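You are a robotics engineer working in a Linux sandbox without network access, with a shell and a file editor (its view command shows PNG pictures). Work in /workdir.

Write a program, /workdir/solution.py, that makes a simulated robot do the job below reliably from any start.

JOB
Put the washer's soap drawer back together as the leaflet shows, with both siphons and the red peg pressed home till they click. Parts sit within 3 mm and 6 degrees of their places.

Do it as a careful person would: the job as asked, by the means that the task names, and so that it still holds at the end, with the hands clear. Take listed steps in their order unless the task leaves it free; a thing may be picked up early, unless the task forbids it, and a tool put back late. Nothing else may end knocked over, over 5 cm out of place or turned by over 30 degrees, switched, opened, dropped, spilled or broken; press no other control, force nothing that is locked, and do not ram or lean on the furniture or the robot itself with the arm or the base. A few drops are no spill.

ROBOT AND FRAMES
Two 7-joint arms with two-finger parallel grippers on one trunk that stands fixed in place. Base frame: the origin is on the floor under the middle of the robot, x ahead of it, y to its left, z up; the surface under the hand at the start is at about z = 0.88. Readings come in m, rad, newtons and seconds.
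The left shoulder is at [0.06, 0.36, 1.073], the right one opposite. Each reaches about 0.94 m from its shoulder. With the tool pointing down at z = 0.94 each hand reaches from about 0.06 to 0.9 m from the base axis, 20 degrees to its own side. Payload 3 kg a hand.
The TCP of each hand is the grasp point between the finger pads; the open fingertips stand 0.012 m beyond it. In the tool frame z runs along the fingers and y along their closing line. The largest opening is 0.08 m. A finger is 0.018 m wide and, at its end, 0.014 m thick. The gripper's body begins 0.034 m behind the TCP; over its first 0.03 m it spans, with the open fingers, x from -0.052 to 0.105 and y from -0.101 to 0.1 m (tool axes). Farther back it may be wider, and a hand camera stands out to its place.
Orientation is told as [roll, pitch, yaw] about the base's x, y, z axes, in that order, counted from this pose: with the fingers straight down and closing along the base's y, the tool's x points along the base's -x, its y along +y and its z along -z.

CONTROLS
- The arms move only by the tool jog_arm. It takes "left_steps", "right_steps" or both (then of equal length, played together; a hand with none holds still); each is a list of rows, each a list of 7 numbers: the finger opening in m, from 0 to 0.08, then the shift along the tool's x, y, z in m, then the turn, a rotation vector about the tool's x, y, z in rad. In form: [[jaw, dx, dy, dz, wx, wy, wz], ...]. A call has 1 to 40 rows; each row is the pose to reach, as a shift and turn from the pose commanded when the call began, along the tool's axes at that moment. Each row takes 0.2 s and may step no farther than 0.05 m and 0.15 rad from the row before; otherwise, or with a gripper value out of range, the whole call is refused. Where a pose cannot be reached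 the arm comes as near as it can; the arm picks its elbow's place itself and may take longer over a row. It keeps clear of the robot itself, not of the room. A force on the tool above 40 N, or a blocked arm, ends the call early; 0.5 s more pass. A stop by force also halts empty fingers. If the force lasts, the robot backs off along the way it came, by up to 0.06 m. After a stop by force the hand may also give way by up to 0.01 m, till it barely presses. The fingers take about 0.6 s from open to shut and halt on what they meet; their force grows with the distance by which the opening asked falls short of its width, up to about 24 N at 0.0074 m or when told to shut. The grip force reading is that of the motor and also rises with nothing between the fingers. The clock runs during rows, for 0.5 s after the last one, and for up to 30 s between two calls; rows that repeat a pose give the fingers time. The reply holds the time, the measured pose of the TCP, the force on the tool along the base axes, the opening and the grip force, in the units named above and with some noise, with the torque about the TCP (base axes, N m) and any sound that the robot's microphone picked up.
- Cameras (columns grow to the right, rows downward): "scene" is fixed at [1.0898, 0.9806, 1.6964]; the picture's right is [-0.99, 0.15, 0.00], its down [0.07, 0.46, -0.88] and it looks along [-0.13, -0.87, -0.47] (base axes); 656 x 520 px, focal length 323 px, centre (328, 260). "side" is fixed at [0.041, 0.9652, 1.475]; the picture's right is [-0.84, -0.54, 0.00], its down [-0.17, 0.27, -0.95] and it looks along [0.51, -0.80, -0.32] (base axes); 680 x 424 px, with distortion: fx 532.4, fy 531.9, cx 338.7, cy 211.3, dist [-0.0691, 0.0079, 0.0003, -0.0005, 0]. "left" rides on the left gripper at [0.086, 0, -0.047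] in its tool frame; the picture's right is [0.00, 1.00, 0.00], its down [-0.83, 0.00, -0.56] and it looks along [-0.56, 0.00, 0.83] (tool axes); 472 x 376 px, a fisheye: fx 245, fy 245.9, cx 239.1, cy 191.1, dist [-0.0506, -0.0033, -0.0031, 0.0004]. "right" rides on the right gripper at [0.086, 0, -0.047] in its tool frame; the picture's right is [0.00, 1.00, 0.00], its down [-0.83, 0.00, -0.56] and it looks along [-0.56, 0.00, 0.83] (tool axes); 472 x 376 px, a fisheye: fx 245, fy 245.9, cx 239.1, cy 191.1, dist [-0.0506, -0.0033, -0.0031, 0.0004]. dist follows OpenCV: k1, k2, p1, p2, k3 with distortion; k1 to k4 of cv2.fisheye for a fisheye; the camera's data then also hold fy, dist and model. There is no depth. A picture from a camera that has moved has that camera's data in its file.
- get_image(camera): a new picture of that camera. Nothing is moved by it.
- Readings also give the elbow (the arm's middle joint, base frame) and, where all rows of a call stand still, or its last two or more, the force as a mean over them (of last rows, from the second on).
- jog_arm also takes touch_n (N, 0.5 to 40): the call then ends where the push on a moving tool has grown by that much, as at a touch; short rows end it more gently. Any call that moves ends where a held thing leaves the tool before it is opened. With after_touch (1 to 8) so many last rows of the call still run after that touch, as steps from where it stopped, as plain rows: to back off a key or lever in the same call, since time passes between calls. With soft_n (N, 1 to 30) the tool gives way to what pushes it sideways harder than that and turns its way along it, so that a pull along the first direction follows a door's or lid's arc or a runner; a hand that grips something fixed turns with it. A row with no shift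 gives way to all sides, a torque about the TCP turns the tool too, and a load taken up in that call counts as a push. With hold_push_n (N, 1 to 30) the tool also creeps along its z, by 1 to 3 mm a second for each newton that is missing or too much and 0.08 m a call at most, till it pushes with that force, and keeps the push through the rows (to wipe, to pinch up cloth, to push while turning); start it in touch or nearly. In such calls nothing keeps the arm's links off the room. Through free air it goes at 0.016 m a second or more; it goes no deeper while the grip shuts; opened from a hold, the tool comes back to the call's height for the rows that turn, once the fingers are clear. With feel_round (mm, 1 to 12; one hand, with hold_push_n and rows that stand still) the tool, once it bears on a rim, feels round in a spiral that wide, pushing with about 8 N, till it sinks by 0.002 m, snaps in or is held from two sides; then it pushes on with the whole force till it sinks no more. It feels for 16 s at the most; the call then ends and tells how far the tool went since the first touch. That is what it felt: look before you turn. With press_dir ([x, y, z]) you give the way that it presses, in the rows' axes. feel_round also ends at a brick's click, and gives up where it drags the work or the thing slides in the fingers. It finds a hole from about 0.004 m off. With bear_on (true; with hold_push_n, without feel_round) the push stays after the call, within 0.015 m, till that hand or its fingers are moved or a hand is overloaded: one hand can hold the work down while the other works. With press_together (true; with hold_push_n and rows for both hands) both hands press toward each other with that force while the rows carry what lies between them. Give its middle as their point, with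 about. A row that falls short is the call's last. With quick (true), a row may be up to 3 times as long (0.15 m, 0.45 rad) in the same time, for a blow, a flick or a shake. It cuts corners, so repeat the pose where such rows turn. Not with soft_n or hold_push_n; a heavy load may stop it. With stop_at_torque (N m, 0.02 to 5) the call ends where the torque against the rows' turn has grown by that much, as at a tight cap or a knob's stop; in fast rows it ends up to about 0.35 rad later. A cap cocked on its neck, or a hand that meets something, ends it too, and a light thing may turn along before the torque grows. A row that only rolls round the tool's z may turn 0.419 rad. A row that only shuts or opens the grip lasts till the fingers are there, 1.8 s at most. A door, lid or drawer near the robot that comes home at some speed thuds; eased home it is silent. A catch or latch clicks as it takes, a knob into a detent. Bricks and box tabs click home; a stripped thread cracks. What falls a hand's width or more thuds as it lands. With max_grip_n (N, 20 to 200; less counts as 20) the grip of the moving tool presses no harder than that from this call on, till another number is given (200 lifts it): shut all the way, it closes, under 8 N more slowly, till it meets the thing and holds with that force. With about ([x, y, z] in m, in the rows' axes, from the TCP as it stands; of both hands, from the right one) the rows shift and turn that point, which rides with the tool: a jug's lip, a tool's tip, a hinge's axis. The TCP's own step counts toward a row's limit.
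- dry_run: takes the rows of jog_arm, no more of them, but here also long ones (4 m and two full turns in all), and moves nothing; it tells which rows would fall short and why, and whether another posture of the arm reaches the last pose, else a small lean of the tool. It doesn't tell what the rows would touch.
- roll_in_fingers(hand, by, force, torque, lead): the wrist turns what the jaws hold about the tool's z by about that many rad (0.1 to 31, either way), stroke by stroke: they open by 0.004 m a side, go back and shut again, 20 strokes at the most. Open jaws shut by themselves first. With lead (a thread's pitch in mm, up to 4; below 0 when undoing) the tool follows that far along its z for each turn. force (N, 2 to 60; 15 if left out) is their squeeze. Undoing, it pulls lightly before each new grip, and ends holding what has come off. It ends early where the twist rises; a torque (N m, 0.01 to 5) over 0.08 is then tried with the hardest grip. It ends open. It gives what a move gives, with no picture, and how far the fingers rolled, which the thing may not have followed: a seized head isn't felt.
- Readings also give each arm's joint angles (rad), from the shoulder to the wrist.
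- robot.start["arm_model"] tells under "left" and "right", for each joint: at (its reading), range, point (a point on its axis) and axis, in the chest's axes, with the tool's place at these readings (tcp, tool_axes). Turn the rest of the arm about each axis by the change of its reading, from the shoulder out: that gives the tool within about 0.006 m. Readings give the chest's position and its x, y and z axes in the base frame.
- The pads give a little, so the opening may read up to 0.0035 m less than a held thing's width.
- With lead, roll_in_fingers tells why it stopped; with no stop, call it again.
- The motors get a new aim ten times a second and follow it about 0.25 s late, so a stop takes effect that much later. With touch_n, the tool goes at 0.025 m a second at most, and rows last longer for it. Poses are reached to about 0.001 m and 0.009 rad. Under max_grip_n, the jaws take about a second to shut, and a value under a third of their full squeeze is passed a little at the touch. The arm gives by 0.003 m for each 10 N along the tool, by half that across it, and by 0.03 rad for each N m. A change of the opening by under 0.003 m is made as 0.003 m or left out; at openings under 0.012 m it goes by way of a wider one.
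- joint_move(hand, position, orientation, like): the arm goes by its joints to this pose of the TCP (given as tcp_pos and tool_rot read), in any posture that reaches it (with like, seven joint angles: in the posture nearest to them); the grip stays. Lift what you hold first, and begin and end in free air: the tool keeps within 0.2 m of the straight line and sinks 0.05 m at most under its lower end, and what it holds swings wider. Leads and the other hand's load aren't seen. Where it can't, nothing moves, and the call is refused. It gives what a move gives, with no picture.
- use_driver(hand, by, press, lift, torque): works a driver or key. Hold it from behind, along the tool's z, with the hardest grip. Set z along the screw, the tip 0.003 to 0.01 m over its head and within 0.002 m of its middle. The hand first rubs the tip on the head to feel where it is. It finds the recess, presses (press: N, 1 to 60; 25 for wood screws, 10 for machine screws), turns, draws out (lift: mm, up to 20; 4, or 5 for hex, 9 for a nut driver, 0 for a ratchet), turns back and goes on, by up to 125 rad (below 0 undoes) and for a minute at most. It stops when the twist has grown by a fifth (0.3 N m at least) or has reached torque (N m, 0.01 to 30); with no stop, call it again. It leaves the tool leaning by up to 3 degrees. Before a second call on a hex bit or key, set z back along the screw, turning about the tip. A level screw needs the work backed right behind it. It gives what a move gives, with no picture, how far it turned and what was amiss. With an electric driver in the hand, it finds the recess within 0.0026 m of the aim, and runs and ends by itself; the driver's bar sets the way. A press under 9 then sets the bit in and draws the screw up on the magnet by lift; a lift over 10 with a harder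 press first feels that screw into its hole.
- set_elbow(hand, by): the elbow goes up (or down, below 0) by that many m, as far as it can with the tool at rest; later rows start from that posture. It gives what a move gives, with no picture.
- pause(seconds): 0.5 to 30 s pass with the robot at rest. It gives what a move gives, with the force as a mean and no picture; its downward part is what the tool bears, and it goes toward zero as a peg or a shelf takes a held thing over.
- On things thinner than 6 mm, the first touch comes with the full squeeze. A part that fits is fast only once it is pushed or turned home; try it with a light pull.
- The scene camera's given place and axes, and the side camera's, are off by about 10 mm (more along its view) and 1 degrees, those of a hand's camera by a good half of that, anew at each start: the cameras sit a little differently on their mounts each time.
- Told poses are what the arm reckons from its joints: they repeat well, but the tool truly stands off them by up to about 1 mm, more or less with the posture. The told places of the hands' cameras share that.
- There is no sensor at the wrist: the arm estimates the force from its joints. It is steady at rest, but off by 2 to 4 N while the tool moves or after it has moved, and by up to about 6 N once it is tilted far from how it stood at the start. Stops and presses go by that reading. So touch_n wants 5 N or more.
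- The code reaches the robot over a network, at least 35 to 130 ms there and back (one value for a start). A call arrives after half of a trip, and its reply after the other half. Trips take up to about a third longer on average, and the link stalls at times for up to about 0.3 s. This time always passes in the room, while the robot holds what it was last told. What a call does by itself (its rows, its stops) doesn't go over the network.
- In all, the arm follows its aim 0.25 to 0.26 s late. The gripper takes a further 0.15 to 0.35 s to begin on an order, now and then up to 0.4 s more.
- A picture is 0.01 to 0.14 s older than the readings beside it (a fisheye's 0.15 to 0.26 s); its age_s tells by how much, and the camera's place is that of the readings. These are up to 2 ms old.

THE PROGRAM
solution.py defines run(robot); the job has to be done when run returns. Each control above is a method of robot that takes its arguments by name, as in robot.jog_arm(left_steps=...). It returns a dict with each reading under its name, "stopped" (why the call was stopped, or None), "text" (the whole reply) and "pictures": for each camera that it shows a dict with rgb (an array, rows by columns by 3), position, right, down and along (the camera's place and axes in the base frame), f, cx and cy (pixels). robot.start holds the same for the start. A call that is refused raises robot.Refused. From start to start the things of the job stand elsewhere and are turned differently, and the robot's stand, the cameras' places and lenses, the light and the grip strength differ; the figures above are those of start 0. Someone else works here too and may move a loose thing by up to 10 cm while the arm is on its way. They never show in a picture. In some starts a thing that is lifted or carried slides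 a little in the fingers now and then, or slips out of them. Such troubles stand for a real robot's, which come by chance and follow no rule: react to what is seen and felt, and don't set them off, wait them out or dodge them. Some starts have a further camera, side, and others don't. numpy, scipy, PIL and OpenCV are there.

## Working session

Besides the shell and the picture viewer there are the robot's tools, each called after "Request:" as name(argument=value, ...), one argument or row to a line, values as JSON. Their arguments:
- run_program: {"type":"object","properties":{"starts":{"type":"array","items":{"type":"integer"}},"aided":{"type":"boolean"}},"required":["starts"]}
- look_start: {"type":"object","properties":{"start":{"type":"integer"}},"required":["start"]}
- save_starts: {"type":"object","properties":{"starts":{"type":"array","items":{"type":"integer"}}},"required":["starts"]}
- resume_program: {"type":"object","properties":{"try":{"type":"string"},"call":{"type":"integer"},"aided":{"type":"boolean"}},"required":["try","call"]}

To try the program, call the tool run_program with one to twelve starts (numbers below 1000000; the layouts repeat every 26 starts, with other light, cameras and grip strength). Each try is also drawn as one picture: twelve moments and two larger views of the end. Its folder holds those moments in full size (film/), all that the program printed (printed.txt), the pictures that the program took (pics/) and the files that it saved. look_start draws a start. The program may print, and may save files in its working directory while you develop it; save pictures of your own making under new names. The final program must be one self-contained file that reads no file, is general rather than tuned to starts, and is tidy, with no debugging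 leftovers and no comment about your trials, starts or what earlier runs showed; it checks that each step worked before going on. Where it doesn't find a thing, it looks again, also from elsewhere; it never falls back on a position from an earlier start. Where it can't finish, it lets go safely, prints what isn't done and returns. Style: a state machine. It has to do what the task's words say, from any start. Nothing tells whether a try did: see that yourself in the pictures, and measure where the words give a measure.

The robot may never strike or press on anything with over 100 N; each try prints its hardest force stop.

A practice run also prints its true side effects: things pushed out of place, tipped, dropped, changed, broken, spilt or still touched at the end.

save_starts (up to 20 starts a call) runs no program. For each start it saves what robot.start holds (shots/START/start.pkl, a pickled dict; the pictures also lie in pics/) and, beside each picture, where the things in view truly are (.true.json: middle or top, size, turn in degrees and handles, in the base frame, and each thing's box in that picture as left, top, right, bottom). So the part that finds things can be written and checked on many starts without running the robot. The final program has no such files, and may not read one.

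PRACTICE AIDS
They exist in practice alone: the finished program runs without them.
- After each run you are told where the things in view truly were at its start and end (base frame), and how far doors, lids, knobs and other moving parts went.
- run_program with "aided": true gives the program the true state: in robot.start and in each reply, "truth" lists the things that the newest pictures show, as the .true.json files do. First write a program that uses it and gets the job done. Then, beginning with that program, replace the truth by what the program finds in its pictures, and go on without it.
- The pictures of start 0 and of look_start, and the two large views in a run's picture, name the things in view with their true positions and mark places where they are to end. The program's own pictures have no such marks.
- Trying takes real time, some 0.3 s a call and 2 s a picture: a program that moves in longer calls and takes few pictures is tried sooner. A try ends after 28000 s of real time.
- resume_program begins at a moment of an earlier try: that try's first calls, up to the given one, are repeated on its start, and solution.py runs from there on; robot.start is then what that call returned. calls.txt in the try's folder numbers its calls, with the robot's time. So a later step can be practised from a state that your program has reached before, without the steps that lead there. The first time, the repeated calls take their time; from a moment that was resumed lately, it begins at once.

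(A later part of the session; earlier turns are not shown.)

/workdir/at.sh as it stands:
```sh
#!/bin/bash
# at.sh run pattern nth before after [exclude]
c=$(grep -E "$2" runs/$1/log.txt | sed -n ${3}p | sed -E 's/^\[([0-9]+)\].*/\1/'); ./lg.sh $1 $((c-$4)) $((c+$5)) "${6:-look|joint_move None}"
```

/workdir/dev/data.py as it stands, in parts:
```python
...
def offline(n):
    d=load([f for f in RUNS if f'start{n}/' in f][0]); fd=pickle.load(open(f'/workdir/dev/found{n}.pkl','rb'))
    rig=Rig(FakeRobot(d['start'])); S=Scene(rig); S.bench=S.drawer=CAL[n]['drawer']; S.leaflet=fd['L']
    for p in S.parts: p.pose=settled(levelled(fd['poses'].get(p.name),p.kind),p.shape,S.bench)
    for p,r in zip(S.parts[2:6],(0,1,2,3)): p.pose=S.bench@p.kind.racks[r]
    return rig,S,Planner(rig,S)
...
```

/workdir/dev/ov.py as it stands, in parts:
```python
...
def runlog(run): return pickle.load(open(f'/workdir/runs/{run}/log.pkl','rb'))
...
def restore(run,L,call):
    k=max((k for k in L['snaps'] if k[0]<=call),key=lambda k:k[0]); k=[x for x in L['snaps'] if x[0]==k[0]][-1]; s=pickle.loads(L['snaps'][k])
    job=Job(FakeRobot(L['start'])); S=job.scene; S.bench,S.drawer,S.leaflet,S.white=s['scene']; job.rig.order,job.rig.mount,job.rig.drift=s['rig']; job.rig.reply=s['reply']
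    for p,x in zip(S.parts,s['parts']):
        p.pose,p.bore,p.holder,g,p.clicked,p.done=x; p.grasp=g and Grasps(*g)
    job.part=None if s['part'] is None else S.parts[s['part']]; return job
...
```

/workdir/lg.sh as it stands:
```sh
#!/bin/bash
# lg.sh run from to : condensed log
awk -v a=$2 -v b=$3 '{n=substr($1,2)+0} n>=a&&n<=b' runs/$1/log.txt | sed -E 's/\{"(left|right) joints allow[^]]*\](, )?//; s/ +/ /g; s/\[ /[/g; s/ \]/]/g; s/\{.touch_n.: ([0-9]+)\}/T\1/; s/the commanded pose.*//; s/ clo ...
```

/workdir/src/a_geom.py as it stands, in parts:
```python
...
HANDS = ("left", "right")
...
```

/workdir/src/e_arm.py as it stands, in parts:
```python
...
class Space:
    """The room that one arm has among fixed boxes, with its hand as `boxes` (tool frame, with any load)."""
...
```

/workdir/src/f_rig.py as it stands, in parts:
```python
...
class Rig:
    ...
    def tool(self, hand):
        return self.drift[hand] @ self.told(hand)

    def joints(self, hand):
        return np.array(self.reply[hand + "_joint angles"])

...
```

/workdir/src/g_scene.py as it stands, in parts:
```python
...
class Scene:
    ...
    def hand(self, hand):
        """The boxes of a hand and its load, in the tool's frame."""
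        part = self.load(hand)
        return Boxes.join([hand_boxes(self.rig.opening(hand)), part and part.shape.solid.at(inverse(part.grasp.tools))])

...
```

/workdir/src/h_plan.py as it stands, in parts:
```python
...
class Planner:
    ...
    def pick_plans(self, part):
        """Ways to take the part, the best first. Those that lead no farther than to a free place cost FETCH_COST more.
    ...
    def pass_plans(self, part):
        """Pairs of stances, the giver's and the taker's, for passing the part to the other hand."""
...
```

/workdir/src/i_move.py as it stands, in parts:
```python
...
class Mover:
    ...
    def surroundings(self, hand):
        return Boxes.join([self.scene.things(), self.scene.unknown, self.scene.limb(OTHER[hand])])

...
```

```bash
cd /workdir && cat src/a_geom.py | sed -n 75,200p; cat src/e_arm.py
```

```text
def unit(v):
    return v / (np.linalg.norm(v, axis=-1, keepdims=True) + 1e-12)


def axes_from(z, x):
    z = unit(np.asarray(z, float))
    x = unit(x - z * np.sum(x * z, -1, keepdims=True))
    return np.stack([x, np.cross(z, x), np.broadcast_to(z, x.shape)], -1)


def size(v):
    return np.linalg.norm(v, axis=-1)


def spins(count):
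    return pose(axes=turn(np.arange(count)[:, None] * 2 * math.pi / count * EZ))


ABOUT_TURN = spins(2)[1]


# ---------------------------------------------------------------------------
# Solids made of boxes: distances and rays
# ---------------------------------------------------------------------------

class Boxes:
    """Oriented boxes. frames may carry leading axes: one set of boxes for each of several poses."""

    def __init__(self, frames, halves):
        self.frames, self.halves = frames, halves

    @staticmethod
    def spanning(spans):
        """From rows of x0, x1, y0, y1, z0, z1 in mm."""
        spans = np.array(spans, float).reshape(-1, 3, 2) * MM
        return Boxes(pose(spans.mean(2)), np.abs(spans[..., 1] - spans[..., 0]) / 2)

    @staticmethod
    def around(x, y, z0, z1, radius, count=4):
        """An upright cylinder (mm) as a star of boxes."""
        axes = turn(np.arange(count)[:, None] * math.pi / count * EZ)
        half = np.array([radius, radius * math.tan(math.pi / 2 / count), (z1 - z0) / 2]) * MM
        return Boxes(pose(np.array([x, y, (z0 + z1) / 2]) * MM, axes), np.tile(half, (count, 1)))

    @staticmethod
    def join(sets):
        sets = [s for s in sets if s is not None] or [Boxes.spanning([])]
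        lead = np.broadcast_shapes(*[s.frames.shape[:-3] for s in sets])
        return Boxes(np.concatenate([np.broadcast_to(s.frames, lead + s.frames.shape[-3:]) for s in sets], -3),
                     np.concatenate([s.halves for s in sets]))

    def at(self, t):
        return Boxes(t[..., None, :, :] @ self.frames, self.halves)

    def grown(self, by):
        return Boxes(self.frames, np.maximum(self.halves + by, 0.1 * MM))

    def corners(self):
        signs = np.array(list(itertools.product((-1, 1), repeat=3)))
        points = apply(self.frames, signs * self.halves[:, None])
        return points.reshape(points.shape[:-3] + (-1, 3))

    def distance(self, points):
        """Signed distance of points (..., 3) from each box: (..., boxes)."""
        back = inverse(self.frames)
        local = (points @ back[:, :3, :3].reshape(-1, 3).T).reshape(points.shape[:-1] + self.halves.shape) + back[:, :3, 3]
        over = np.abs(local) - self.halves
        return size(np.maximum(over, 0)) + np.minimum(over.max(-1), 0)

    def gap(self, fixed, enough=0.03):
        """The least gap to the fixed boxes for each pose, by separating axes; below 0 where they overlap."""
        lead = self.frames.shape[:-3]
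        frames = self.frames.reshape((-1,) + self.frames.shape[-3:])
        out = np.full(len(frames), float(enough))
        if not len(fixed.halves) or not frames.size:
            return out.reshape(lead)
        for start in range(0, len(frames), 400):
            some = frames[start:start + 400]
            n, i, j = np.nonzero(fixed.distance(some[..., :3, 3]) - size(self.halves)[:, None] < enough)
            between = inverse(some)[n, i] @ fixed.frames[j]
            r, t, a, b = between[:, :3, :3], between[:, :3, 3], self.halves[i], fixed.halves[j]
            q = np.abs(r)
            best = np.maximum((np.abs(t) - a - np.einsum("nij,nj->ni", q, b)).max(1),
                              (np.abs(np.einsum("nij,ni->nj", r, t)) - b - np.einsum("nij,ni->nj", q, a)).max(1))
            near = best < enough
            n, r, q, t, a, b, best = n[near], r[near], q[near], t[near], a[near], b[near], best[near]
            u, v = [1, 2, 0], [2, 0, 1]
            apart = (np.abs(t[:, v, None] * r[:, u] - t[:, u, None] * r[:, v])
                     - a[:, u, None] * q[:, v] - a[:, v, None] * q[:, u]
                     - b[:, None, u] * q[:, :, v] - b[:, None, v] * q[:, :, u])
            sine = np.sqrt(np.maximum(1 - r * r, 1e-12))
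            best = np.maximum(best, np.where(sine > 0.02, apart / sine, -1).reshape(-1, 9).max(1, initial=-1))
            np.minimum.at(out, start + n, best)
        return out.reshape(lead)

    def depth(self, origins, rays):
        """How far each ray (n, 3) runs before it is in a box, for each pose; inf where it meets none."""
        back = inverse(self.frames).astype(np.float32)
        origins = np.broadcast_to(origins, rays.shape).T.astype(np.float32)
        rays = rays.T.astype(np.float32)
        out = np.full(self.frames.shape[:-3] + (rays.shape[1],), np.inf, np.float32)
        for k, half in enumerate(self.halves.astype(np.float32)):
            axes = back[..., k, :3, :3]
            steps = 1 / (axes @ rays + np.float32(1e-9))
            middle = -(axes @ origins + back[..., k, :3, 3:]) * steps
            reach = np.abs(steps) * half[:, None]
            enter, leave = np.maximum((middle - reach).max(-2), 0), (middle + reach).min(-2)
            np.minimum(out, np.where(enter < leave, enter, np.inf), out=out)
        return out


class Shape:
    """A rigid thing of boxes and turned bodies (mm), with points along its edges for the cameras.

    A turned body is (x, y, profile), the profile being (z, radius) pairs from the bottom up and, for a
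    hollow, down again inside. Each edge point has a direction and the normals of its two faces.
    """

    FACETS = 36

    def __init__(self, boxes=(), turned=(), step=2.5):
        flat = Boxes.spanning(boxes)
        outer, inner, edges = [flat], [flat.grown(-0.15 * MM)], [self._box_edges(flat, step * MM)]
        for x, y, profile in turned:
            edges.append(self._turned_edges(x, y, np.array(profile, float), step))


# ---------------------------------------------------------------------------
# The arms: kinematics and ways that keep clear of things
# ---------------------------------------------------------------------------

class Arm:
    """One arm's kinematics. Joint angles are (..., 7) arrays."""

    EASY = np.array([0.0, 0.2, 0.0, 1.7, 0.0, 1.2, -0.785])
    STRAIN = np.array([0.25, 0.25, 0.45, 0.15, 0.12, 0.15, 0.04])

    def __init__(self, start, hand):
        model = start["arm_model"][hand]
        chest = pose(start["chest position"], np.array(start["chest axes"]).T)
        self.at = np.array(model["at"])
        self.points = apply(chest, np.array(model["point"]))
        self.axes = unit(np.array(model["axis"])) @ chest[:3, :3].T
        x, _, z = np.array(model["tool_axes"])
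        self.tool_at = chest @ pose(model["tcp"], axes_from(z, x))
        self.low, self.high = np.array(model["range"]).T + np.array([[0.06], [-0.06]])
        self.low[[1, 3]], self.high[[3, 5]] = (-1.0, 0.58), (2.75, 2.5)
        self.skew = np.cross(np.eye(3), self.axes[:, None])
        self.limbs = self._limbs()
        self._gather_postures()

    def _limbs(self):
        """Boxes round the upper arm, elbow, forearm and wrist, with the joint that moves each."""
        shoulder, upper, elbow, wrist, flange = self.points[[1, 2, 3, 4, 6]]
        along = self.axes[4] * np.sign(self.axes[4] @ (wrist - elbow))
        up = -self.tool_at[:3, 2]
        limbs = [(2, upper, upper - shoulder, self.axes[3], [(-62, 62, -70, 70, -320, 40)]),
                 (3, elbow, along, self.axes[3], [(-140, 58, -115, 115, -58, 125)]),
                 (4, wrist, along, self.axes[5], [(-58, 58, -58, 70, -265, -140), (-40, 40, 35, 118, -200, 0), (-53, 53, 10, 131, -55, 53)]),
                 (5, wrist, up, self.axes[5], [(-50, 50, -58, 48, -52, 50), (44, 133, -52, 52, -52, 84)])]
        return [(joint, Boxes.spanning(spans).at(pose(origin, axes_from(z, np.cross(y, z)))))
                for joint, origin, z, y, spans in limbs]

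    def _gather_postures(self):
        """A stock of postures over the bench, from which the search for joint angles begins."""
        rng = np.random.default_rng(0)
        q = self.EASY + rng.normal(size=(120000, 7)) * (0.7, 0.6, 0.6, 0.6, 1.2, 0.8, 2.0)
        q = q[np.all((q > self.low) & (q < self.high), 1)]
        tools = np.concatenate([self.tool(some) for some in np.array_split(q, 20)])
        keep = (tools[:, 0, 3] > 0.25) & (np.abs(tools[:, 2, 3] - 1.1) < 0.35) & (tools[:, 2, 2] < 0.6)
        self.postures = q[keep]
        self.index = cKDTree(self._key(tools[keep]))

    @staticmethod
    def _key(tools):
        return np.concatenate([spot(tools, [0, 0, -0.2]), 0.25 * tools[:, :3, 2], 0.1 * tools[:, :3, 0]], 1)

    def chain(self, q):
        """How each link is displaced from where the model has it: (..., 7, 4, 4)."""
        angle = (q - self.at)[..., None, None]
        axes = np.eye(3) + np.sin(angle) * self.skew + (1 - np.cos(angle)) * (self.skew @ self.skew)
        links = pose(self.points - (axes @ self.points[..., None])[..., 0], axes)
        for k in range(1, 7):
            links[..., k, :, :] = links[..., k - 1, :, :] @ links[..., k, :, :]
        return links

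    def tool(self, q):
        return self.chain(q)[..., 6, :, :] @ self.tool_at

    def boxes(self, q):
        links = self.chain(q)
        return Boxes.join([boxes.at(links[..., joint, :, :]) for joint, boxes in self.limbs])

    def strain(self, q):
        room = np.minimum(q - self.low, self.high - q)
        return (q - self.EASY) ** 2 @ self.STRAIN + np.sum(np.maximum(0.3 - room, 0) ** 2, -1) * 8

    def solve(self, goals, q, rounds=5, ease=None):
        """Joint angles for the goals (n, 4, 4) by least motion from q, and whether they get there.

        With ease, the spare joint is used to take the strain off the posture.
        """
        q = np.array(q, float)
        for k in range(rounds + 1):
            links = self.chain(q)
            tools = links[:, 6] @ self.tool_at
            error = np.concatenate([goals[:, :3, 3] - tools[:, :3, 3],
                                    0.3 * turn_vector(goals[:, :3, :3] @ tools[:, :3, :3].transpose(0, 2, 1))], 1)
            if k == rounds:
                return q, size(error) < 0.5 * MM
            axes = (links[..., :3, :3] @ self.axes[..., None])[..., 0]
            points = (links[..., :3, :3] @ self.points[..., None])[..., 0] + links[..., :3, 3]
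            slopes = np.concatenate([np.cross(axes, tools[:, None, :3, 3] - points), 0.3 * axes], 2)
            wish = np.zeros_like(q)
            if ease is not None and k < rounds - 3:
                wish = (ease * self.STRAIN * (self.EASY - q) + 0.7 * np.maximum(self.low + 0.3 - q, 0)
                        - 0.7 * np.maximum(q - self.high + 0.3, 0))
            square = slopes.transpose(0, 2, 1) @ slopes + (1e-5 + 0.02 * np.sum(error ** 2, 1))[:, None, None] * np.eye(6)
            rest = error - np.einsum("nij,ni->nj", slopes, wish)
            step = wish + (slopes @ np.linalg.solve(square, rest[..., None]))[..., 0]
            q = np.clip(q + step / np.maximum(np.abs(step).max(1, keepdims=True) / 0.5, 1), self.low, self.high)

    def postures_for(self, goals, count):
        """Several postures for each goal, from relaxed to as they come: (n, count, 7), and which are valid."""
        seeds = self.postures[self.index.query(self._key(goals), range(1, count + 1))[1]]
        ease = np.tile(np.where(np.arange(count) < 2, 1.5, 0.05), len(goals))[:, None]
        q, ok = self.solve(np.repeat(goals, count, 0), seeds.reshape(-1, 7), 10, ease)
        return q.reshape(-1, count, 7), ok.reshape(-1, count)

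    def follow(self, tools, q):
        """The postures that the arm takes along lines of poses (n, steps, 4, 4) from q, and which get through."""
        path, ok = [], np.ones(len(q), bool)
        for k in range(tools.shape[1]):
            q, there = self.solve(tools[:, k], q, 3)
            path.append(q)
            ok &= there
        return np.stack(path, 1), ok


class Space:
    """The room that one arm has among fixed boxes, with its hand as `boxes` (tool frame, with any load)."""

    LIMB_MARGIN = 6 * MM
    LIMB_ROUNDING = 35 * MM
    TRAVEL_MARGIN = 10 * MM

    def __init__(self, arm, boxes, fixed):
        self.arm, self.boxes, self.fixed = arm, boxes, fixed

    def limb_gap(self, q):
        return self.arm.boxes(q).grown(-self.LIMB_ROUNDING).gap(self.fixed, 0.07) - self.LIMB_ROUNDING - self.LIMB_MARGIN

    def gap(self, q):
        return np.minimum(self.boxes.at(self.arm.tool(q)).gap(self.fixed), self.limb_gap(q))

    def _passable(self, a, b, ends):
        """Which straight ways from postures a to b (n, 7) are free; near the ends (posture, gap) less will do."""
        ok = np.ones(len(a), bool)
        count = int(np.max(np.abs(a - b) @ (0.8, 0.8, 0.5, 0.5, 0.25, 0.25, 0.12), initial=0) / 0.025) + 3
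        shares = np.linspace(0, 1, count)
        coarse = np.gcd(np.arange(count) + 6, 12)
        for some in (shares[coarse == 12], shares[coarse == 4], shares[coarse % 4 > 0]):
            q = a[ok, None] + some[:, None] * (b - a)[ok, None]
            need = np.full(q.shape[:2], self.TRAVEL_MARGIN)
            for end, gap in ends:
                need = np.minimum(need, gap - 0.5 * MM + 0.02 * np.abs(q - end).max(-1))
            ok[ok] = np.all(self.gap(q) >= need, 1) if ok.any() else False
        return ok

    def way(self, start, goal):
        """Postures that lead from start to goal without touching anything, or None."""
        ends = [(q, float(self.gap(q))) for q in (start, goal)]
        if self._passable(start[None], goal[None], ends)[0]:
            return [start, goal]
        rng = np.random.default_rng(1)
        trees = [[[start]], [[goal]]]
        for attempt in range(4):
            share = rng.uniform(-0.15, 1.15, (60, 1)).clip(0, 1)
            vias = start + share * (goal - start) + rng.normal(size=(60, 7)) * 0.15 * attempt
            lifted = self.arm.tool(vias)
            lifted[:, :3, 3] += rng.normal(size=(60, 3)) * 0.03 + rng.uniform(0.03, 0.25, (60, 1)) * EZ
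            vias = self.arm.solve(lifted, vias.clip(self.arm.low, self.arm.high))[0]
            vias = vias[self.gap(vias) > self.TRAVEL_MARGIN]
            joined = []
            for tree in trees if len(vias) else []:
                tips = np.array([branch[-1] for branch in tree])
                nearest = (size(vias[:, None] - tips) + np.array([0.3 * len(b) for b in tree])).argmin(1)
                free = self._passable(tips[nearest], vias, ends)
                joined.append({k: tree[nearest[k]] + [vias[k]] for k in np.nonzero(free)[0]})
                tree += joined[-1].values()
            ways = [joined[0][k] + joined[1][k][-2::-1] for k in joined[0] if k in joined[1]] if joined else []
            if ways:
                return min(ways, key=lambda way: size(np.diff(way, axis=0)).sum())
        return None
```

```bash
cd /workdir/dev && cat data.py | sed -n 1,60p; cat t_p1.py; ulimit -a | grep -iE "mem|virt"; cat > t_mem.py <<'EOF'
import resource,sys
def peak(): return resource.getrusage(resource.RUSAGE_SELF).ru_maxrss/1024
exec(open('t_p1.py').read())
print('peak MB',peak())
EOF
python t_mem.py 6:0; python t_mem.py 17:0
```

```text
import pickle,time,json,glob,sys,os
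for f in sorted(glob.glob('/workdir/src/*.py')): exec(compile(open(f).read(),f,'exec'))
np.set_printoptions(precision=2,suppress=True,linewidth=170)
RUNS=sorted(glob.glob('/workdir/runs/0[01][09]_start*/data.pkl'))
def load(f):
    d=pickle.load(open(f,'rb')); d['n']=int(f.split('start')[1].split('/')[0]); return d
def sheet(ims,out,cols,names=None):
    ims=[np.ascontiguousarray(i) for i in ims]
    for i,n in zip(ims,names or []): cv2.putText(i,str(n),(3,14),0,.5,(255,255,0),1,cv2.LINE_AA)
    while len(ims)%cols: ims.append(ims[0]*0)
    cv2.imwrite('/workdir/v/'+out,np.vstack([np.hstack(ims[k:k+cols]) for k in range(0,len(ims),cols)])[:,:,::-1])
def wire(im,proj,B,col,sc=1,off=(0,0)):
    for c in B.corners().reshape(-1,8,3):
        for i,j in[(0,1),(2,3),(4,5),(6,7),(0,2),(1,3),(4,6),(5,7),(0,4),(1,5),(2,6),(3,7)]:
            u=proj(c[i]+np.linspace(0,1,8)[:,None]*(c[j]-c[i]))-off; cv2.polylines(im,[np.round(((u+.5)*sc-.5)*8).astype(np.int32)],False,col,1,cv2.LINE_AA,3)
def mkview(e):
    v=View(e['pic'],e['hand']); h=e['hand']; o=OTHER[h]
    v.hides=Boxes.join([Boxes.join([fingers(e['jaw'][h]),PALM]).at(e['tools'][h]),hand_boxes(e['jaw'][o]).at(e['tools'][o])]); v.tag=e['tag']; return v
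CAL=pickle.load(open('/workdir/dev/cal.pkl','rb')) if os.path.exists('/workdir/dev/cal.pkl') else {}
def views(d):
    V=[mkview(e) for e in d['log']]
    for v,fr in zip(V,CAL[d['n']]['frames']): v.frame=fr
    return V
def drawfit(v,F,k=0,sc=2,crop=None):
    im=cv2.resize(v.rgb,None,fx=sc,fy=sc,interpolation=cv2.INTER_CUBIC); e=F.edges[k]; u=v.pixels(apply(F.pose,e.points)); ok=(np.abs(e.misses(F.pose))<.9)&(e.weight>.3)
    for p,o in zip(u,ok): cv2.circle(im,tuple(np.round(((p+.5)*sc-.5)*8).astype(int)),6,(0,255,0) if o else (255,0,0),-1,cv2.LINE_AA,3)
    if crop and len(u):
        c=(u.mean(0)*sc).astype(int); im=np.pad(im,((crop,crop),(crop,crop),(0,0)))[c[1]+crop//2:c[1]+crop//2+crop,c[0]+crop//2:c[0]+crop//2+crop]
    return im
def setup(n):
    d=load([f for f in RUNS if f'start{n}/' in f][0]); V=views(d); TB=CAL[n]['drawer']; L=pickle.load(open(f'/workdir/dev/found{n}.pkl','rb'))['L']
    for h in HANDS:
        w=np.median([white_of(v,TB) for v in V if v.hand==h and v.tag in('cal','survey')],0)
        for v in V:
            if v.hand==h: v.set_backdrop(w,TB,Boxes.join([FURNITURE.at(TB),LEAFLET.at(L)]))
    return d,[v for v in V if v.tag!='leaflet'],TB
def crop(v,im,P,r=50,out=240):
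    u=v.pixels(P); M=np.float32([[out/2/r,0,out/2-u[0]*out/2/r],[0,out/2/r,out/2-u[1]*out/2/r]]); return cv2.warpAffine(im,M,(out,out),flags=cv2.INTER_CUBIC)
def tintim(v,c): return np.repeat((v.tint(c)*255).astype(np.uint8)[...,None],3,2)
class FakeRobot:
    class Refused(Exception): pass
    def __init__(s,start): s.start=start
def offline(n):
    d=load([f for f in RUNS if f'start{n}/' in f][0]); fd=pickle.load(open(f'/workdir/dev/found{n}.pkl','rb'))
    rig=Rig(FakeRobot(d['start'])); S=Scene(rig); S.bench=S.drawer=CAL[n]['drawer']; S.leaflet=fd['L']
    for p in S.parts: p.pose=settled(levelled(fd['poses'].get(p.name),p.kind),p.shape,S.bench)
    for p,r in zip(S.parts[2:6],(0,1,2,3)): p.pose=S.bench@p.kind.racks[r]
    return rig,S,Planner(rig,S)
def topmap(S,sc=.6,extra=[]):
    im=np.full((int(520*sc),int(900*sc),3),255,np.uint8); B=inverse(S.bench)
    pr=lambda P:(apply(B,P)[:,:2]*1e3*(1,-1)+(450,290))*sc
    def dr(Bx,col):
        for c in Bx.corners().reshape(-1,8,3): cv2.polylines(im,[cv2.convexHull(np.round(pr(c)*8).astype(np.int32))],True,col,1,cv2.LINE_AA,3)
    dr(Boxes.join([BODY.solid,FITTINGS,Boxes.spanning([BOARD])]).at(S.bench),(170,170,170)); dr(S.furniture(),(200,160,120))
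    C=dict(purple=(140,0,200),yellow=(210,180,0),grey=(80,80,80),green=(0,150,0),blue=(0,0,255),teal=(0,150,150),pink=(255,100,180),red=(255,0,0),black=(0,0,0))
    for p in S.parts:
        if p.pose is not None: dr(p.shape.solid.at(p.pose),C[p.kind.colour])
    for Bx,c in extra: dr(Bx,c)
    return im
exec(open('data.py').read())
for a in sys.argv[1:]:
    n,i=map(int,a.split(':')); rig,S,PL=offline(n)
    for p in S.parts[:i]: p.pose=S.goal(p)
    p=S.parts[i]; pl=PL.pick_plans(p)
    print(a,len(pl),[(b.hand[0],round(b.cost,1),round(math.acos(1-lean(b.tool))/DEG),round(b.grasp.widths*1e3),(b.grasp.tools[:3,3]*1e3).round().tolist(),b.lift) for b in pl[:3]])
max locked memory           (kbytes, -l) 8192
max memory size             (kbytes, -m) unlimited
virtual memory              (kbytes, -v) unlimitedTraceback (most recent call last):
  File "/workdir/dev/t_mem.py", line 3, in <module>
    exec(open('t_p1.py').read())
    ~~~~^^^^^^^^^^^^^^^^^^^^^^^^
  File "<string>", line 3, in <module>
  File "<string>", line 44, in offline
IndexError: list index out of range
Traceback (most recent call last):
  File "/workdir/dev/t_mem.py", line 3, in <module>
    exec(open('t_p1.py').read())
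    ~~~~^^^^^^^^^^^^^^^^^^^^^^^^
  File "<string>", line 3, in <module>
  File "<string>", line 44, in offline
IndexError: list index out of range
```

```bash
cd /workdir/dev && cat t_plan.py | head -40; cat diag.py | head -20; cat lay.py | head -30; cat par.sh
```

```text
exec(open('data.py').read())
for n in map(int,sys.argv[1:]):
    rig,S,PL=offline(n); o=[]; T0=time.time()
    for p in S.parts:
        t0=time.time(); plans=PL.pick_plans(p); s=p.kind.colour[:3]+' '
        if not plans: s+=f'NOPICK'
        else:
            b=plans[0]; s+=f'{b.hand[0]}{b.cost:.1f}/{math.acos(1-lean(b.tool))/DEG:.0f}'; p.holder,p.grasp=b.hand,b.grasp
            for k in range(3*(b.grasp.costs<UNSURE)):
                pl=PL.place_plans(p)
                if pl: s+=f'>{math.acos(min(1,1-lean(pl[0].tool)))/DEG:.0f}'; break
                m=next(PL.pass_plans(p),None)
                if m is None: s+=' NOPASS'; break
                s+=f'~{m[0].tool[2,3]:.2f}'; p.holder,p.grasp=m[1].hand,m[1].grasp
            p.holder=None
        p.pose=S.goal(p); o.append(s+(f' t{time.time()-t0:.0f}' if time.time()-t0>8 else ''))
    print(n,' | '.join(o),f't{time.time()-T0:.0f}',flush=True)
exec(open('data.py').read())
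def named(S,part):
    out=[(p.kind.colour,p.shape.solid.at(p.pose)) for p in S.parts if p is not part and p.pose is not None]
    out+=[('body',BODY.solid.at(S.drawer)),('fit',FITTINGS.at(S.bench)),('bench',BENCH.at(S.bench)),('leaflet',LEAFLET.at(S.leaflet))]
    F=FURNITURE.at(S.bench); out+=[(f'furn{k}',Boxes(F.frames[k:k+1],F.halves[k:k+1])) for k in range(len(F.halves))]
    return out
def why(S,part,boxes,need):
    return [(n,[int(k) for k in range(len(boxes.halves)) if Boxes(boxes.frames[...,k:k+1,:,:],boxes.halves[k:k+1]).gap(B).min()<need],round(float(boxes.gap(B).min())*1e3,1)) for n,B in named(S,part) if boxes.gap(B).min()<need]
def diag_pick(n,idx):
    rig,S,PL=offline(n)
    for p in S.parts[:idx]: p.pose=S.goal(p)
    part=S.parts[idx]; G,index=PL.spun(part.kind,part.kind.grasps); T=part.pose@G.tools; keep=lean(T)<1.02; G=G[keep]; T=T[keep]
    lines=np.stack([backed(T,b) for b in (30*MM,16*MM,7*MM,0)]+[raised(T,u) for u in (7*MM,13*MM,20*MM)],1)
    g=least_gap(G.hands(2.5*MM),lines,S.things(part),-1); firm=G.costs<UNSURE
    print(n,part.name,'grasps',len(g),'free firm',((g>.7*MM)&firm).sum(),'free loose',((g>.7*MM)&~firm).sum())
    o=np.argsort(-g+~firm)[:3]
    for k in o:
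        print('  gap %.1f lean %.0f w%.0f'%(g[k]*1e3,math.acos(1-lean(T[k]))/DEG,G.widths[k]*1e3),why(S,part,G[k].hands(2.5*MM).at(lines[k]),.7*MM))
    ok=np.nonzero(g>.7*MM)[0]
    for h in HANDS:
import json,glob,numpy as np,math
def truth(n):
    T={}
    for f in sorted(glob.glob(f'/workdir/shots/{n}/pics/*.true.json')):
        for t in json.load(open(f))['things']:
            k=t['name'] if t['name']!='divider' else 'divider%s'%t['centre']; T[k]=t
    return T
if __name__=='__main__':
  for n in range(26):
    T=truth(n); b=T.get('dispenser body') or dict(centre=[0,0,0],yaw=0); a=math.radians(b['yaw']); R=np.array([[math.cos(a),-math.sin(a)],[math.sin(a),math.cos(a)]]); o=np.array(b['centre'][:2])+R@(0.0077,0)
    s=f"{n:2d} D({o[0]:.2f},{o[1]:.2f},{b['yaw']:.0f})"
    for k,c in (('softener siphon','pu'),('bleach siphon','ye'),('measuring beaker','bk'),('softener cover','cv'),('release peg','pg'),('drawer front','fr')):
        if k not in T: s+=f' {c} ?'; continue
        t=T[k]; p=R.T@(np.array(t['centre'][:2])-o)*1e3; s+=f" {c}({p[0]:.0f},{p[1]:.0f},{t['centre'][2]*1e3-889:.0f}|{(t['yaw']-b['yaw']+180)%360-180:.0f},{t['tilt']})"
    print(s)
export OMP_NUM_THREADS=1 OPENBLAS_NUM_THREADS=1; (python $1 1 10 15 16 19 21 22 > o1.txt 2>&1 & python $1 25 3 4 5 8 9 > o2.txt 2>&1; wait); cat o1.txt o2.txt | cut -c1-300
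```

```bash
cd /workdir/dev && cat > t_mem.py <<'EOF'
import resource,sys,tracemalloc
def peak(): return resource.getrusage(resource.RUSAGE_SELF).ru_maxrss/1024
exec(open('data.py').read()); print('after import',peak())
for a in sys.argv[1:]:
    n,i=map(int,a.split(':')); rig,S,PL=offline(n); print('after offline',peak())
    p=S.parts[i]; print('grasps',len(p.kind.grasps.costs),len(p.kind.spins))
    tracemalloc.start()
    for name in ('picks','placings','pairings','_meetings','postures'):
        def w(f,name):
            def g(*a,**k):
                tracemalloc.reset_peak(); t=time.time(); r=f(*a,**k); m=tracemalloc.get_traced_memory()[1]/1e6
                if m>80: print('  ',name,'%.0f MB %.1fs'%(m,time.time()-t))
                return r
            return g
        setattr(PL,name,w(getattr(PL,name),name))
    pl=PL.pick_plans(p); print('after pick',peak())
    b=pl[0]; p.holder,p.grasp=b.hand,b.grasp; next(PL.pass_plans(p),None); print('after pass',peak()); tracemalloc.stop()
EOF
python t_mem.py 16:1
```

```text
after import 121.41015625
after offline 140.5625
grasps 567 24
after pick 243.30078125
after pass 243.30078125
```

```bash
cd /workdir && for s in 4 6 9 11 12 14 15 17 18 20 23 24; do echo -n "$s: "; stat -c '%y' runs/018_start$s/solution.py runs/018_start$s/log.txt runs/018_start$s/calls.txt runs/018_start$s/film.png | cut -c12-19 | tr '\n' ' '; grep -oE "(pick_plans|place_plans|go|search) .* t[0-9]+$" runs/018_start$s/log.txt | sed -E 's/^(\w+).* t([0-9]+)$/\2 \1/' | sort -n | tail -3 | tr '\n' ' '; echo; done; python - <<'EOF'
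import re,glob
for f in sorted(glob.glob('/workdir/runs/01[38]_*/log.txt')):
    S=[(int(m[1]),m[2],int(m[3]),int(m[4])) for m in re.finditer(r'\[(\d+)\] STATE (\w+) .*cpu (\d+) wall (\d+)',open(f).read())]
    d=sorted([(b[2]-a[2],b[3]-a[3],b[0]-a[0],a[1],a[0]) for a,b in zip(S,S[1:]) if a[1] not in('find_drawer','calibrate','survey')],reverse=True)[:2]; print(f[14:-8],d)
EOF
```

```text
4: 09:55:28 10:54:01 00:00:00 00:00:00 10 pick_plans 20 pick_plans 21 pick_plans 
6: 09:56:05 10:04:49 00:00:00 00:00:00 2 search 3 go 3 search 
9: 09:55:29 10:31:38 00:00:00 00:00:00 7 pick_plans 14 pick_plans 17 pick_plans 
11: 09:55:48 10:43:46 00:00:00 00:00:00 10 pick_plans 12 pick_plans 22 pick_plans 
12: 09:56:03 10:52:59 00:00:00 00:00:00 7 pick_plans 10 pick_plans 21 pick_plans 
14: 09:55:46 10:46:56 00:00:00 00:00:00 10 pick_plans 11 pick_plans 18 pick_plans 
15: 09:56:06 10:39:27 00:00:00 00:00:00 10 pick_plans 18 pick_plans 21 pick_plans 
17: 09:56:05 10:03:57 00:00:00 00:00:00 2 search 3 search 4 search 
18: 09:55:48 10:42:26 00:00:00 00:00:00 13 pick_plans 21 pick_plans 23 pick_plans 
20: 09:55:28 10:39:46 00:00:00 00:00:00 11 pick_plans 21 pick_plans 22 pick_plans 
23: 09:55:28 10:14:29 00:00:00 00:00:00 6 search 10 pick_plans 23 pick_plans 
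24: 09:55:48 10:39:54 00:00:00 00:00:00 11 pick_plans 23 pick_plans 26 pick_plans 
013_start1 [(20, 37, 10, 'check_all', 1034), (19, 74, 16, 'pick', 81)]
013_start13 [(15, 56, 16, 'pick', 81), (12, 37, 14, 'pick', 853)]
013_start16 [(22, 63, 12, 'pick', 249), (17, 54, 9, 'pick', 84)]
013_start2 [(13, 65, 17, 'pick', 82), (12, 50, 17, 'pick', 193)]
013_start3 [(17, 56, 15, 'pick', 176), (15, 62, 15, 'pick', 83)]
013_start7 [(16, 55, 17, 'pick', 216), (15, 59, 14, 'pick', 83)]
018_start11 [(22, 89, 15, 'pick', 161), (17, 51, 21, 'inspect', 953)]
018_start12 [(24, 166, 19, 'pick', 80), (14, 97, 23, 'hand_over', 101)]
018_start14 [(20, 85, 15, 'pick', 168), (16, 32, 10, 'check_all', 863)]
018_start15 [(25, 135, 15, 'pick', 92), (20, 84, 15, 'pick', 226)]
018_start17 [(5, 49, 8, 'inspect', 75), (0, 0, 0, 'choose', 75)]
018_start18 [(25, 132, 17, 'pick', 92), (24, 163, 14, 'pick', 196)]
018_start20 [(25, 155, 15, 'pick', 92), (22, 170, 15, 'pick', 210)]
018_start23 [(23, 89, 14, 'pick', 137), (11, 130, 15, 'pick', 168)]
018_start24 [(26, 149, 16, 'pick', 84), (26, 97, 15, 'pick', 234)]
018_start4 [(24, 178, 15, 'pick', 194), (24, 143, 16, 'pick', 93)]
018_start6 [(16, 119, 19, 'inspect', 73), (0, 0, 0, 'choose', 73)]
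018_start9 [(20, 138, 18, 'inspect', 73), (19, 128, 17, 'pick', 91)]
```

```bash
cd /workdir && ./at.sh 018_start9 "SETBACK" 1 22 3 | cut -c1-150; echo; ./at.sh 018_start14 "SETBACK" 1 8 12 | cut -c1-150
```

```text
[148] hold merit 1.76 2 shift [-2.3 0.4 1.7] [-0.1 2.5 -0] bore 163 err [0.1 -0.5 0.5] tilt 3/1
[149] jog l 7 [0 -7.3 0 32.2] T8 F [0.3 -1.1 0.7] w18.2 g25 z89.8 
[153] hold merit 1.66 2 shift [3.1 -0.4 -1.8] [-0.1 -2.3 -0.1] bore 184 err [-1.6 1 3.1] tilt 3/2
[154] jog l 9 [0 -6.9 -0.3 20.2] T8 F [0.6 -1.7 0.7] w18.2 g25 z68.8 
[155] jog l 1 [0 -0.6 0.3 2.1] T8 F [0.2 -1.7 0.5] w18.2 g25 z66.5 
[156] jog l 1 [0 -0.2 0.4 1.4] T8 F [-0.1 -2.5 0.5] w18.2 g25 z65.2 
[157] jog l 13 [0 -4.9 0.3 18.5] T8 F [-1.8 -0.6 1.7] w18.2 g25 z45.8 
[157] STATE release softener siphon
[158] jog l 1 [27 0 0 0] {'max_grip_n': 26} F [-0.9 -0.8 1.2] w27.2 g0 z45.9 
[160] jog l 14 [27 0 0 -54.9] F [0.2 0.3 -0.3] w27.2 g0 z99.0 
[161] jog l 1 [0 0 0 0] {'max_grip_n': 26} F [0.2 0.5 -0.1] w0.0 g18 z99.0 
[162] STATE press softener siphon
[162] press_plans 143 l c0.1 lean0 t1
[163] REFUSED joint_move it found no way there; nothing moved
[163] go 1 None t2
[163] SETBACK there is no free way to park the right arm
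[163] STATE recover softener siphon
[163] STATE choose softener siphon
[163] STATE inspect softener siphon
[164] REFUSED joint_move it found no way there; nothing moved
[164] go 1 None t2
[164] SETBACK there is no free way to park the right arm
[164] STATE recover softener siphon
[164] STATE choose softener siphon
[164] STATE inspect softener siphon
[165] REFUSED joint_move it found no way there; nothing moved
[165] go 1 None t2
[165] SETBACK there is no free way to park the right arm
[165] STATE recover softener siphon
[165] STATE choose softener siphon
[165] STATE inspect softener siphon
[166] REFUSED joint_move it found no way there; nothing moved
[166] go 1 None t2
[166] SETBACK there is no free way to park the right arm
[166] STATE recover softener siphon
[166] STATE choose softener siphon
[166] STATE inspect softener siphon

[116] jog l 1 [0 -0.5 -0.1 2.4] T8 F [-0.3 0.3 2.5] w18.7 g26 z59.0 
[117] jog l 1 [0 -0.4 0.1 1.5] T8 F [-1.5 0.1 2] w18.7 g26 z56.7 
[118] jog l 13 [0 -4.7 0.3 17.6] T8 F [-0.8 -1.2 0.7] w18.7 g25 z38.8 
[118] STATE release softener siphon
[119] jog l 1 [27 0 0 0] {'max_grip_n': 26} F [-0.8 -1.2 0.7] w26.7 g0 z38.8 
[121] jog l 14 [27 0 0 -55] F [-2.1 1.6 -1.4] w26.7 g0 z92.2 
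[122] jog l 1 [0 0 0 0] {'max_grip_n': 26} F [-2.1 1.5 -1.3] w0.0 g24 z92.1 
[123] STATE press softener siphon
[123] press_plans 142 l c0.1 lean0 t1
[124] REFUSED joint_move it found no way there; nothing moved
[124] go 1 None t3
[124] SETBACK there is no free way to park the right arm
[124] STATE recover softener siphon
[124] STATE choose softener siphon
[124] STATE inspect softener siphon
[134] search softener siphon merit 1.45 bore 44 err [0.2 0.6 0.1] tilt 1/0 t1
[134] STATE verify softener siphon
```

```bash
cd /workdir && grep -c REFUSED runs/01[38]_*/log.txt | tr '\n' ' '; grep -h REFUSED runs/01[38]_*/log.txt | sed 's/^\[[0-9]*\] //' | sort | uniq -c; cat > dev/t_park.py <<'EOF'
exec(open('/workdir/dev/ov.py').read().split("if __name__")[0])
for run,call in (('018_start9',162),('018_start14',123)):
    L=runlog(run); job=restore(run,L,call); rig=job.rig
    for h in HANDS: print(h,rig.joints(h),rig.tool(h)[:3,3],rig.tool(h)[:3,2])
    st=job.mover.homes['right']; print('home',st.joints)
    way=Space(rig.arms['right'],job.scene.hand('right'),job.mover.surroundings('right')).way(rig.joints('right'),st.joints); print(np.array(way))
    print(rig.arms['right'].tool(np.linspace(way[0],way[1],7))[:,:3,3])
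    print(np.array(L['start']['arm_model']['right']['range']).T)
EOF
python dev/t_park.py; grep -n "" runs/018_start9/calls.txt | sed -n '163,166p;190,200p'
```

```text
runs/013_start1/log.txt:0 runs/013_start13/log.txt:1 runs/013_start16/log.txt:0 runs/013_start2/log.txt:0 runs/013_start3/log.txt:0 runs/013_start7/log.txt:0 runs/018_start11/log.txt:0 runs/018_start12/log.txt:0 runs/018_start14/log.txt:2 runs/018_start15/log.txt:0 runs/018_start17/log.txt:0 runs/018_start18/log.txt:0 runs/018_start20/log.txt:0 runs/018_start23/log.txt:0 runs/018_start24/log.txt:0 runs/018_start4/log.txt:0 runs/018_start6/log.txt:0 runs/018_start9/log.txt:30      33 REFUSED joint_move it found no way there; nothing moved
left [ 0.4   0.54  0.1   1.49 -0.07  1.37 -0.01] [0.64 0.07 0.99] [-0.22  0.13 -0.97]
right [0.36 0.03 0.26 2.39 2.64 0.66 1.73] [0.52 0.01 1.03] [ 0.57  0.79 -0.23]
home [-0.14 -0.6  -0.06  2.05 -0.03  1.69 -0.19]
[[ 0.36  0.03  0.26  2.39  2.64  0.66  1.73]
 [ 0.3  -0.25  0.24  2.28  2.02  0.76  1.5 ]
 [-0.14 -0.6  -0.06  2.05 -0.03  1.69 -0.19]]
[[0.52 0.01 1.02]
 [0.53 0.01 1.06]
 [0.53 0.01 1.1 ]
 [0.54 0.01 1.13]
 [0.53 0.01 1.16]
 [0.53 0.01 1.2 ]
 [0.53 0.   1.23]]
[[-2.86 -1.73 -2.86  0.1  -2.86 -0.58 -3.65]
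 [ 2.86  1.73  2.86  3.04  2.86  3.12  2.08]]
left [0.56 0.69 0.16 1.27 0.01 1.43 0.42] [ 0.59 -0.08  0.98] [-0.25  0.07 -0.97]
right [ 0.   -0.46  0.65  2.75 -2.46  0.41 -0.36] [ 0.44 -0.12  1.02] [ 0.91  0.19 -0.37]
home [-0.15 -0.6  -0.06  2.05 -0.03  1.69 -0.19]
[[ 0.   -0.46  0.65  2.75 -2.46  0.41 -0.36]
 [-0.11 -0.75  0.07  2.43 -0.88  1.21 -0.38]
 [-0.15 -0.6  -0.06  2.05 -0.03  1.69 -0.19]]
[[ 0.43 -0.12  1.02]
 [ 0.49 -0.16  1.09]
 [ 0.52 -0.22  1.17]
 [ 0.53 -0.3   1.23]
 [ 0.51 -0.38  1.27]
 [ 0.48 -0.45  1.28]
 [ 0.43 -0.5   1.29]]
[[-2.86 -1.73 -2.86  0.1  -2.86 -0.58 -3.65]
 [ 2.86  1.73  2.86  3.04  2.86  3.12  2.08]]
163:163 437.6 s joint_move
164:164 439.4 s joint_move
165:165 441.1 s jog_arm
166:166 442.2 s pause
190:190 493.3 s get_image
191:191 498.9 s joint_move
192:192 499.9 s pause
193:193 500.0 s get_image
194:194 504.7 s joint_move
195:195 508.1 s joint_move
196:196 509.1 s pause
197:197 509.2 s get_image
198:198 511.5 s joint_move
199:199 513.7 s joint_move
200:200 516.4 s joint_move
```

```bash
cd /workdir && ./lg.sh 018_start12 78 400 "joint_move None|jog|look|_plans|STATE (recover|choose)" | cut -c1-140 | head -90
```

```text
[80] search softener siphon merit 1.47 bore 13 err [0 0 1.3] tilt 89/90 t2
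[80] STATE pick softener siphon
[90] confirm True [0 0 0] [0 0 0] bore 13 err [0 0 1.3] tilt 89/90
[93] confirm True [0 0 0] [0 0 0] bore 13 err [0 0 1.3] tilt 89/90
[99] STATE hold softener siphon
[101] hold merit 2.04 1 shift [-0.5 -1.3 -0.2] [-0.6 -0.2 0.5] bore 13 err [0.9 0.4 0.6] tilt 89/90
[101] go 0 None t0
[101] STATE hand_over softener siphon
[106] go 1 r c0.7 lean82 t6
[112] hold merit 1.20 2 shift [-1.7 0.5 0.6] [1.1 1.7 -0.1] bore 13 err [-1.3 -0.9 0.5] tilt 132/131
[114] confirm True [-1.4 -0.9 1.6] [1.1 -0.5 -0] bore 13 err [0.8 0.6 0.1] tilt 131/131
[117] confirm True [-0.4 0.3 -0.4] [-0.7 0.1 -0] bore 13 err [0.2 0.9 -0.1] tilt 131/131
[124] STATE hold softener siphon
[126] hold merit 1.76 1 shift [0.8 1.5 -0.5] [-0.1 0.3 -0.4] bore 67 err [-1 1.3 0.7] tilt 132/131
[128] go 0 None t0
[128] STATE hand_over softener siphon
[131] joint_move stopped (left hand): the held thing left the tool; 
[131] SETBACK the left arm did not get through: stopped (left hand): the held thing left the tool; 
[133] STATE inspect softener siphon
[142] search softener siphon merit 1.64 bore 4 err [-0.5 1 1.5] tilt 89/89 t1
[150] search softener siphon merit 1.40 bore 21 err [-0.5 1.2 0.3] tilt 89/89 t1
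[150] STATE pick softener siphon
[156] confirm True [0 -2 0.1] [-2.8 0.1 -0.5] bore 27 err [0.4 0.7 0.3] tilt 89/89
[159] confirm True [0 -0.2 -0.1] [-0.5 -0.1 0.1] bore 47 err [0.5 0.8 0.3] tilt 89/89
[165] STATE hold softener siphon
[167] hold merit 1.91 1 shift [-0.1 1 0.2] [0 0.8 -0.3] bore 79 err [1.5 0.6 -0.4] tilt 90/89
[167] go 0 None t0
[167] STATE hand_over softener siphon
[174] hold merit 0.96 2 shift [-1.8 -0.9 -3.9] [0.1 9 0.4] bore 133 err [1 2.6 1.3] tilt 60/50
[174] STATE hold softener siphon
[176] hold merit 1.56 1 shift [-18.6 0.6 1.6] [0 9.9 0.1] bore 133 err [-1.7 -12.7 9.4] tilt 69/50
[179] go 85 r c0.9 lean37 t3
[183] hold merit 1.51 2 shift [18.9 0.1 9.4] [0 -19.5 0.1] bore 165 err [0.3 0.4 -0.3] tilt 50/50
[186] go 0 None t0
[186] STATE hand_over softener siphon
[193] hold merit 1.12 2 shift [-6.7 -0.8 -9.5] [0 21.9 -0.6] bore 205 err [1.2 3.7 4.5] tilt 61/40
[193] STATE hold softener siphon
[195] hold merit 1.53 1 shift [-14.7 0.7 5.8] [0 -0.2 0.3] bore 205 err [1 -10.8 12.9] tilt 61/40
[201] hold merit 1.44 2 shift [16.6 -0.1 12.9] [0 -21.7 0.2] bore 237 err [-0.2 -0.8 1.2] tilt 40/40
[203] go 0 None t0
[203] STATE hand_over softener siphon
[210] hold merit 1.20 2 shift [1.6 0.6 -1.2] [0 -1.4 -0.4] bore 272 err [0.9 -0.2 0.5] tilt 46/47
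[212] confirm True [-1.1 0 0.8] [0.2 -0.8 -0.4] bore 279 err [0.6 -1.7 0.2] tilt 47/47
[215] confirm True [0.8 -0.1 -0.6] [-0.1 -0.8 -0.3] bore 282 err [0.7 -0.9 0.1] tilt 47/47
[222] STATE hold softener siphon
[224] hold merit 1.42 1 shift [0.1 -0.7 0.2] [0.1 0.2 -0.1] bore 283 err [0.8 -1.2 -0.4] tilt 47/47
[227] joint_move stopped (right hand): the held thing left the tool; 
[227] SETBACK the right arm did not get through: stopped (right hand): the held thing left the tool; 
[229] STATE inspect softener siphon
[240] search softener siphon merit 1.50 bore 0 err [-0.3 -1.3 0.1] tilt 90/90 t2
[251] search softener siphon merit 1.33 bore 19 err [1.2 0.9 0.9] tilt 93/90 t1
[251] STATE pick softener siphon
[258] confirm True [0 -0.4 -0.5] [0.2 0 0.7] bore 26 err [1.2 1.6 0.9] tilt 93/90
[261] confirm True [0.5 0.4 0.2] [0.1 -0.8 0.8] bore 48 err [1.1 1.1 1.2] tilt 94/90
[268] STATE hold softener siphon
[270] hold merit 1.63 1 shift [0.9 0.5 1.4] [0 -1.7 -0.5] bore 80 err [0.6 3 -0.4] tilt 92/90
[270] go 0 None t0
[270] STATE hand_over softener siphon
[273] joint_move stopped (left hand): the held thing left the tool; 
[273] SETBACK the left arm did not get through: stopped (left hand): the held thing left the tool; 
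[275] STATE inspect softener siphon
[284] search softener siphon merit 0.92 bore 0 none t1
[284] STATE survey softener siphon
[306] go 104 r c-2.1 lean23 t3
[322] search softener siphon merit 0.40 bore 0 none t2
[322] search bleach siphon merit 1.72 bore 13 err [-0.3 0.1 2.1] tilt 1/0 t1
[322] search fluff sieve merit 1.34 bore 0 err [0.3 0.5 1.1] tilt 0/0 t2
[322] search liquid gate merit 1.52 bore 0 err [-0.1 0.5 0.3] tilt 1/0 t2
[322] search measuring beaker merit 1.62 bore 0 err [0.8 0.1 0.4] tilt 0/0 t2
[322] search softener cover merit 1.76 bore 0 err [1.1 0.6 -0.3] tilt 0/0 t2
[322] search release peg merit 1.60 bore 0 err [0.2 0.7 0.9] tilt 179/180 t2
[322] search drawer front merit 1.61 bore 0 err [1.2 0.3 0] tilt 2/0 t3
[322] search first divider merit 1.41 bore 0 err [0.4 0.1 2.4] tilt 1/0 t2
[322] search second divider merit 1.44 bore 0 err [0.5 0.6 1.5] tilt 1/0 t2
[376] search softener siphon merit 0.80 bore 0 none t2
[376] search bleach siphon merit 1.69 bore 36 err [-0.7 0.4 2.5] tilt 0/0 t1
[376] search fluff sieve merit 1.33 bore 0 err [0.1 0.7 0.5] tilt 0/0 t4
[376] search liquid gate merit 1.29 bore 0 err [-0.2 0.2 2.7] tilt 1/0 t6
[376] search measuring beaker merit 1.56 bore 0 err [0.8 0.3 0.4] tilt 0/0 t2
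[376] search softener cover merit 1.73 bore 0 err [1.2 0.7 -0.1] tilt 1/0 t2
[376] search release peg merit 1.59 bore 0 err [0.4 1.2 0.8] tilt 180/180 t2
[376] search drawer front merit 1.45 bore 0 err [1.4 0.6 0.4] tilt 1/0 t3
[376] search first divider merit 1.24 bore 0 err [-309.2 -553.7 -9.3] tilt 10/0 t5
[376] search second divider merit 1.41 bore 0 err [0.5 0.6 1.4] tilt 1/0 t2
[376] STATE inspect softener siphon
[376] STATE survey softener siphon
[378] go 1 r c0.0 lean0 t3
```

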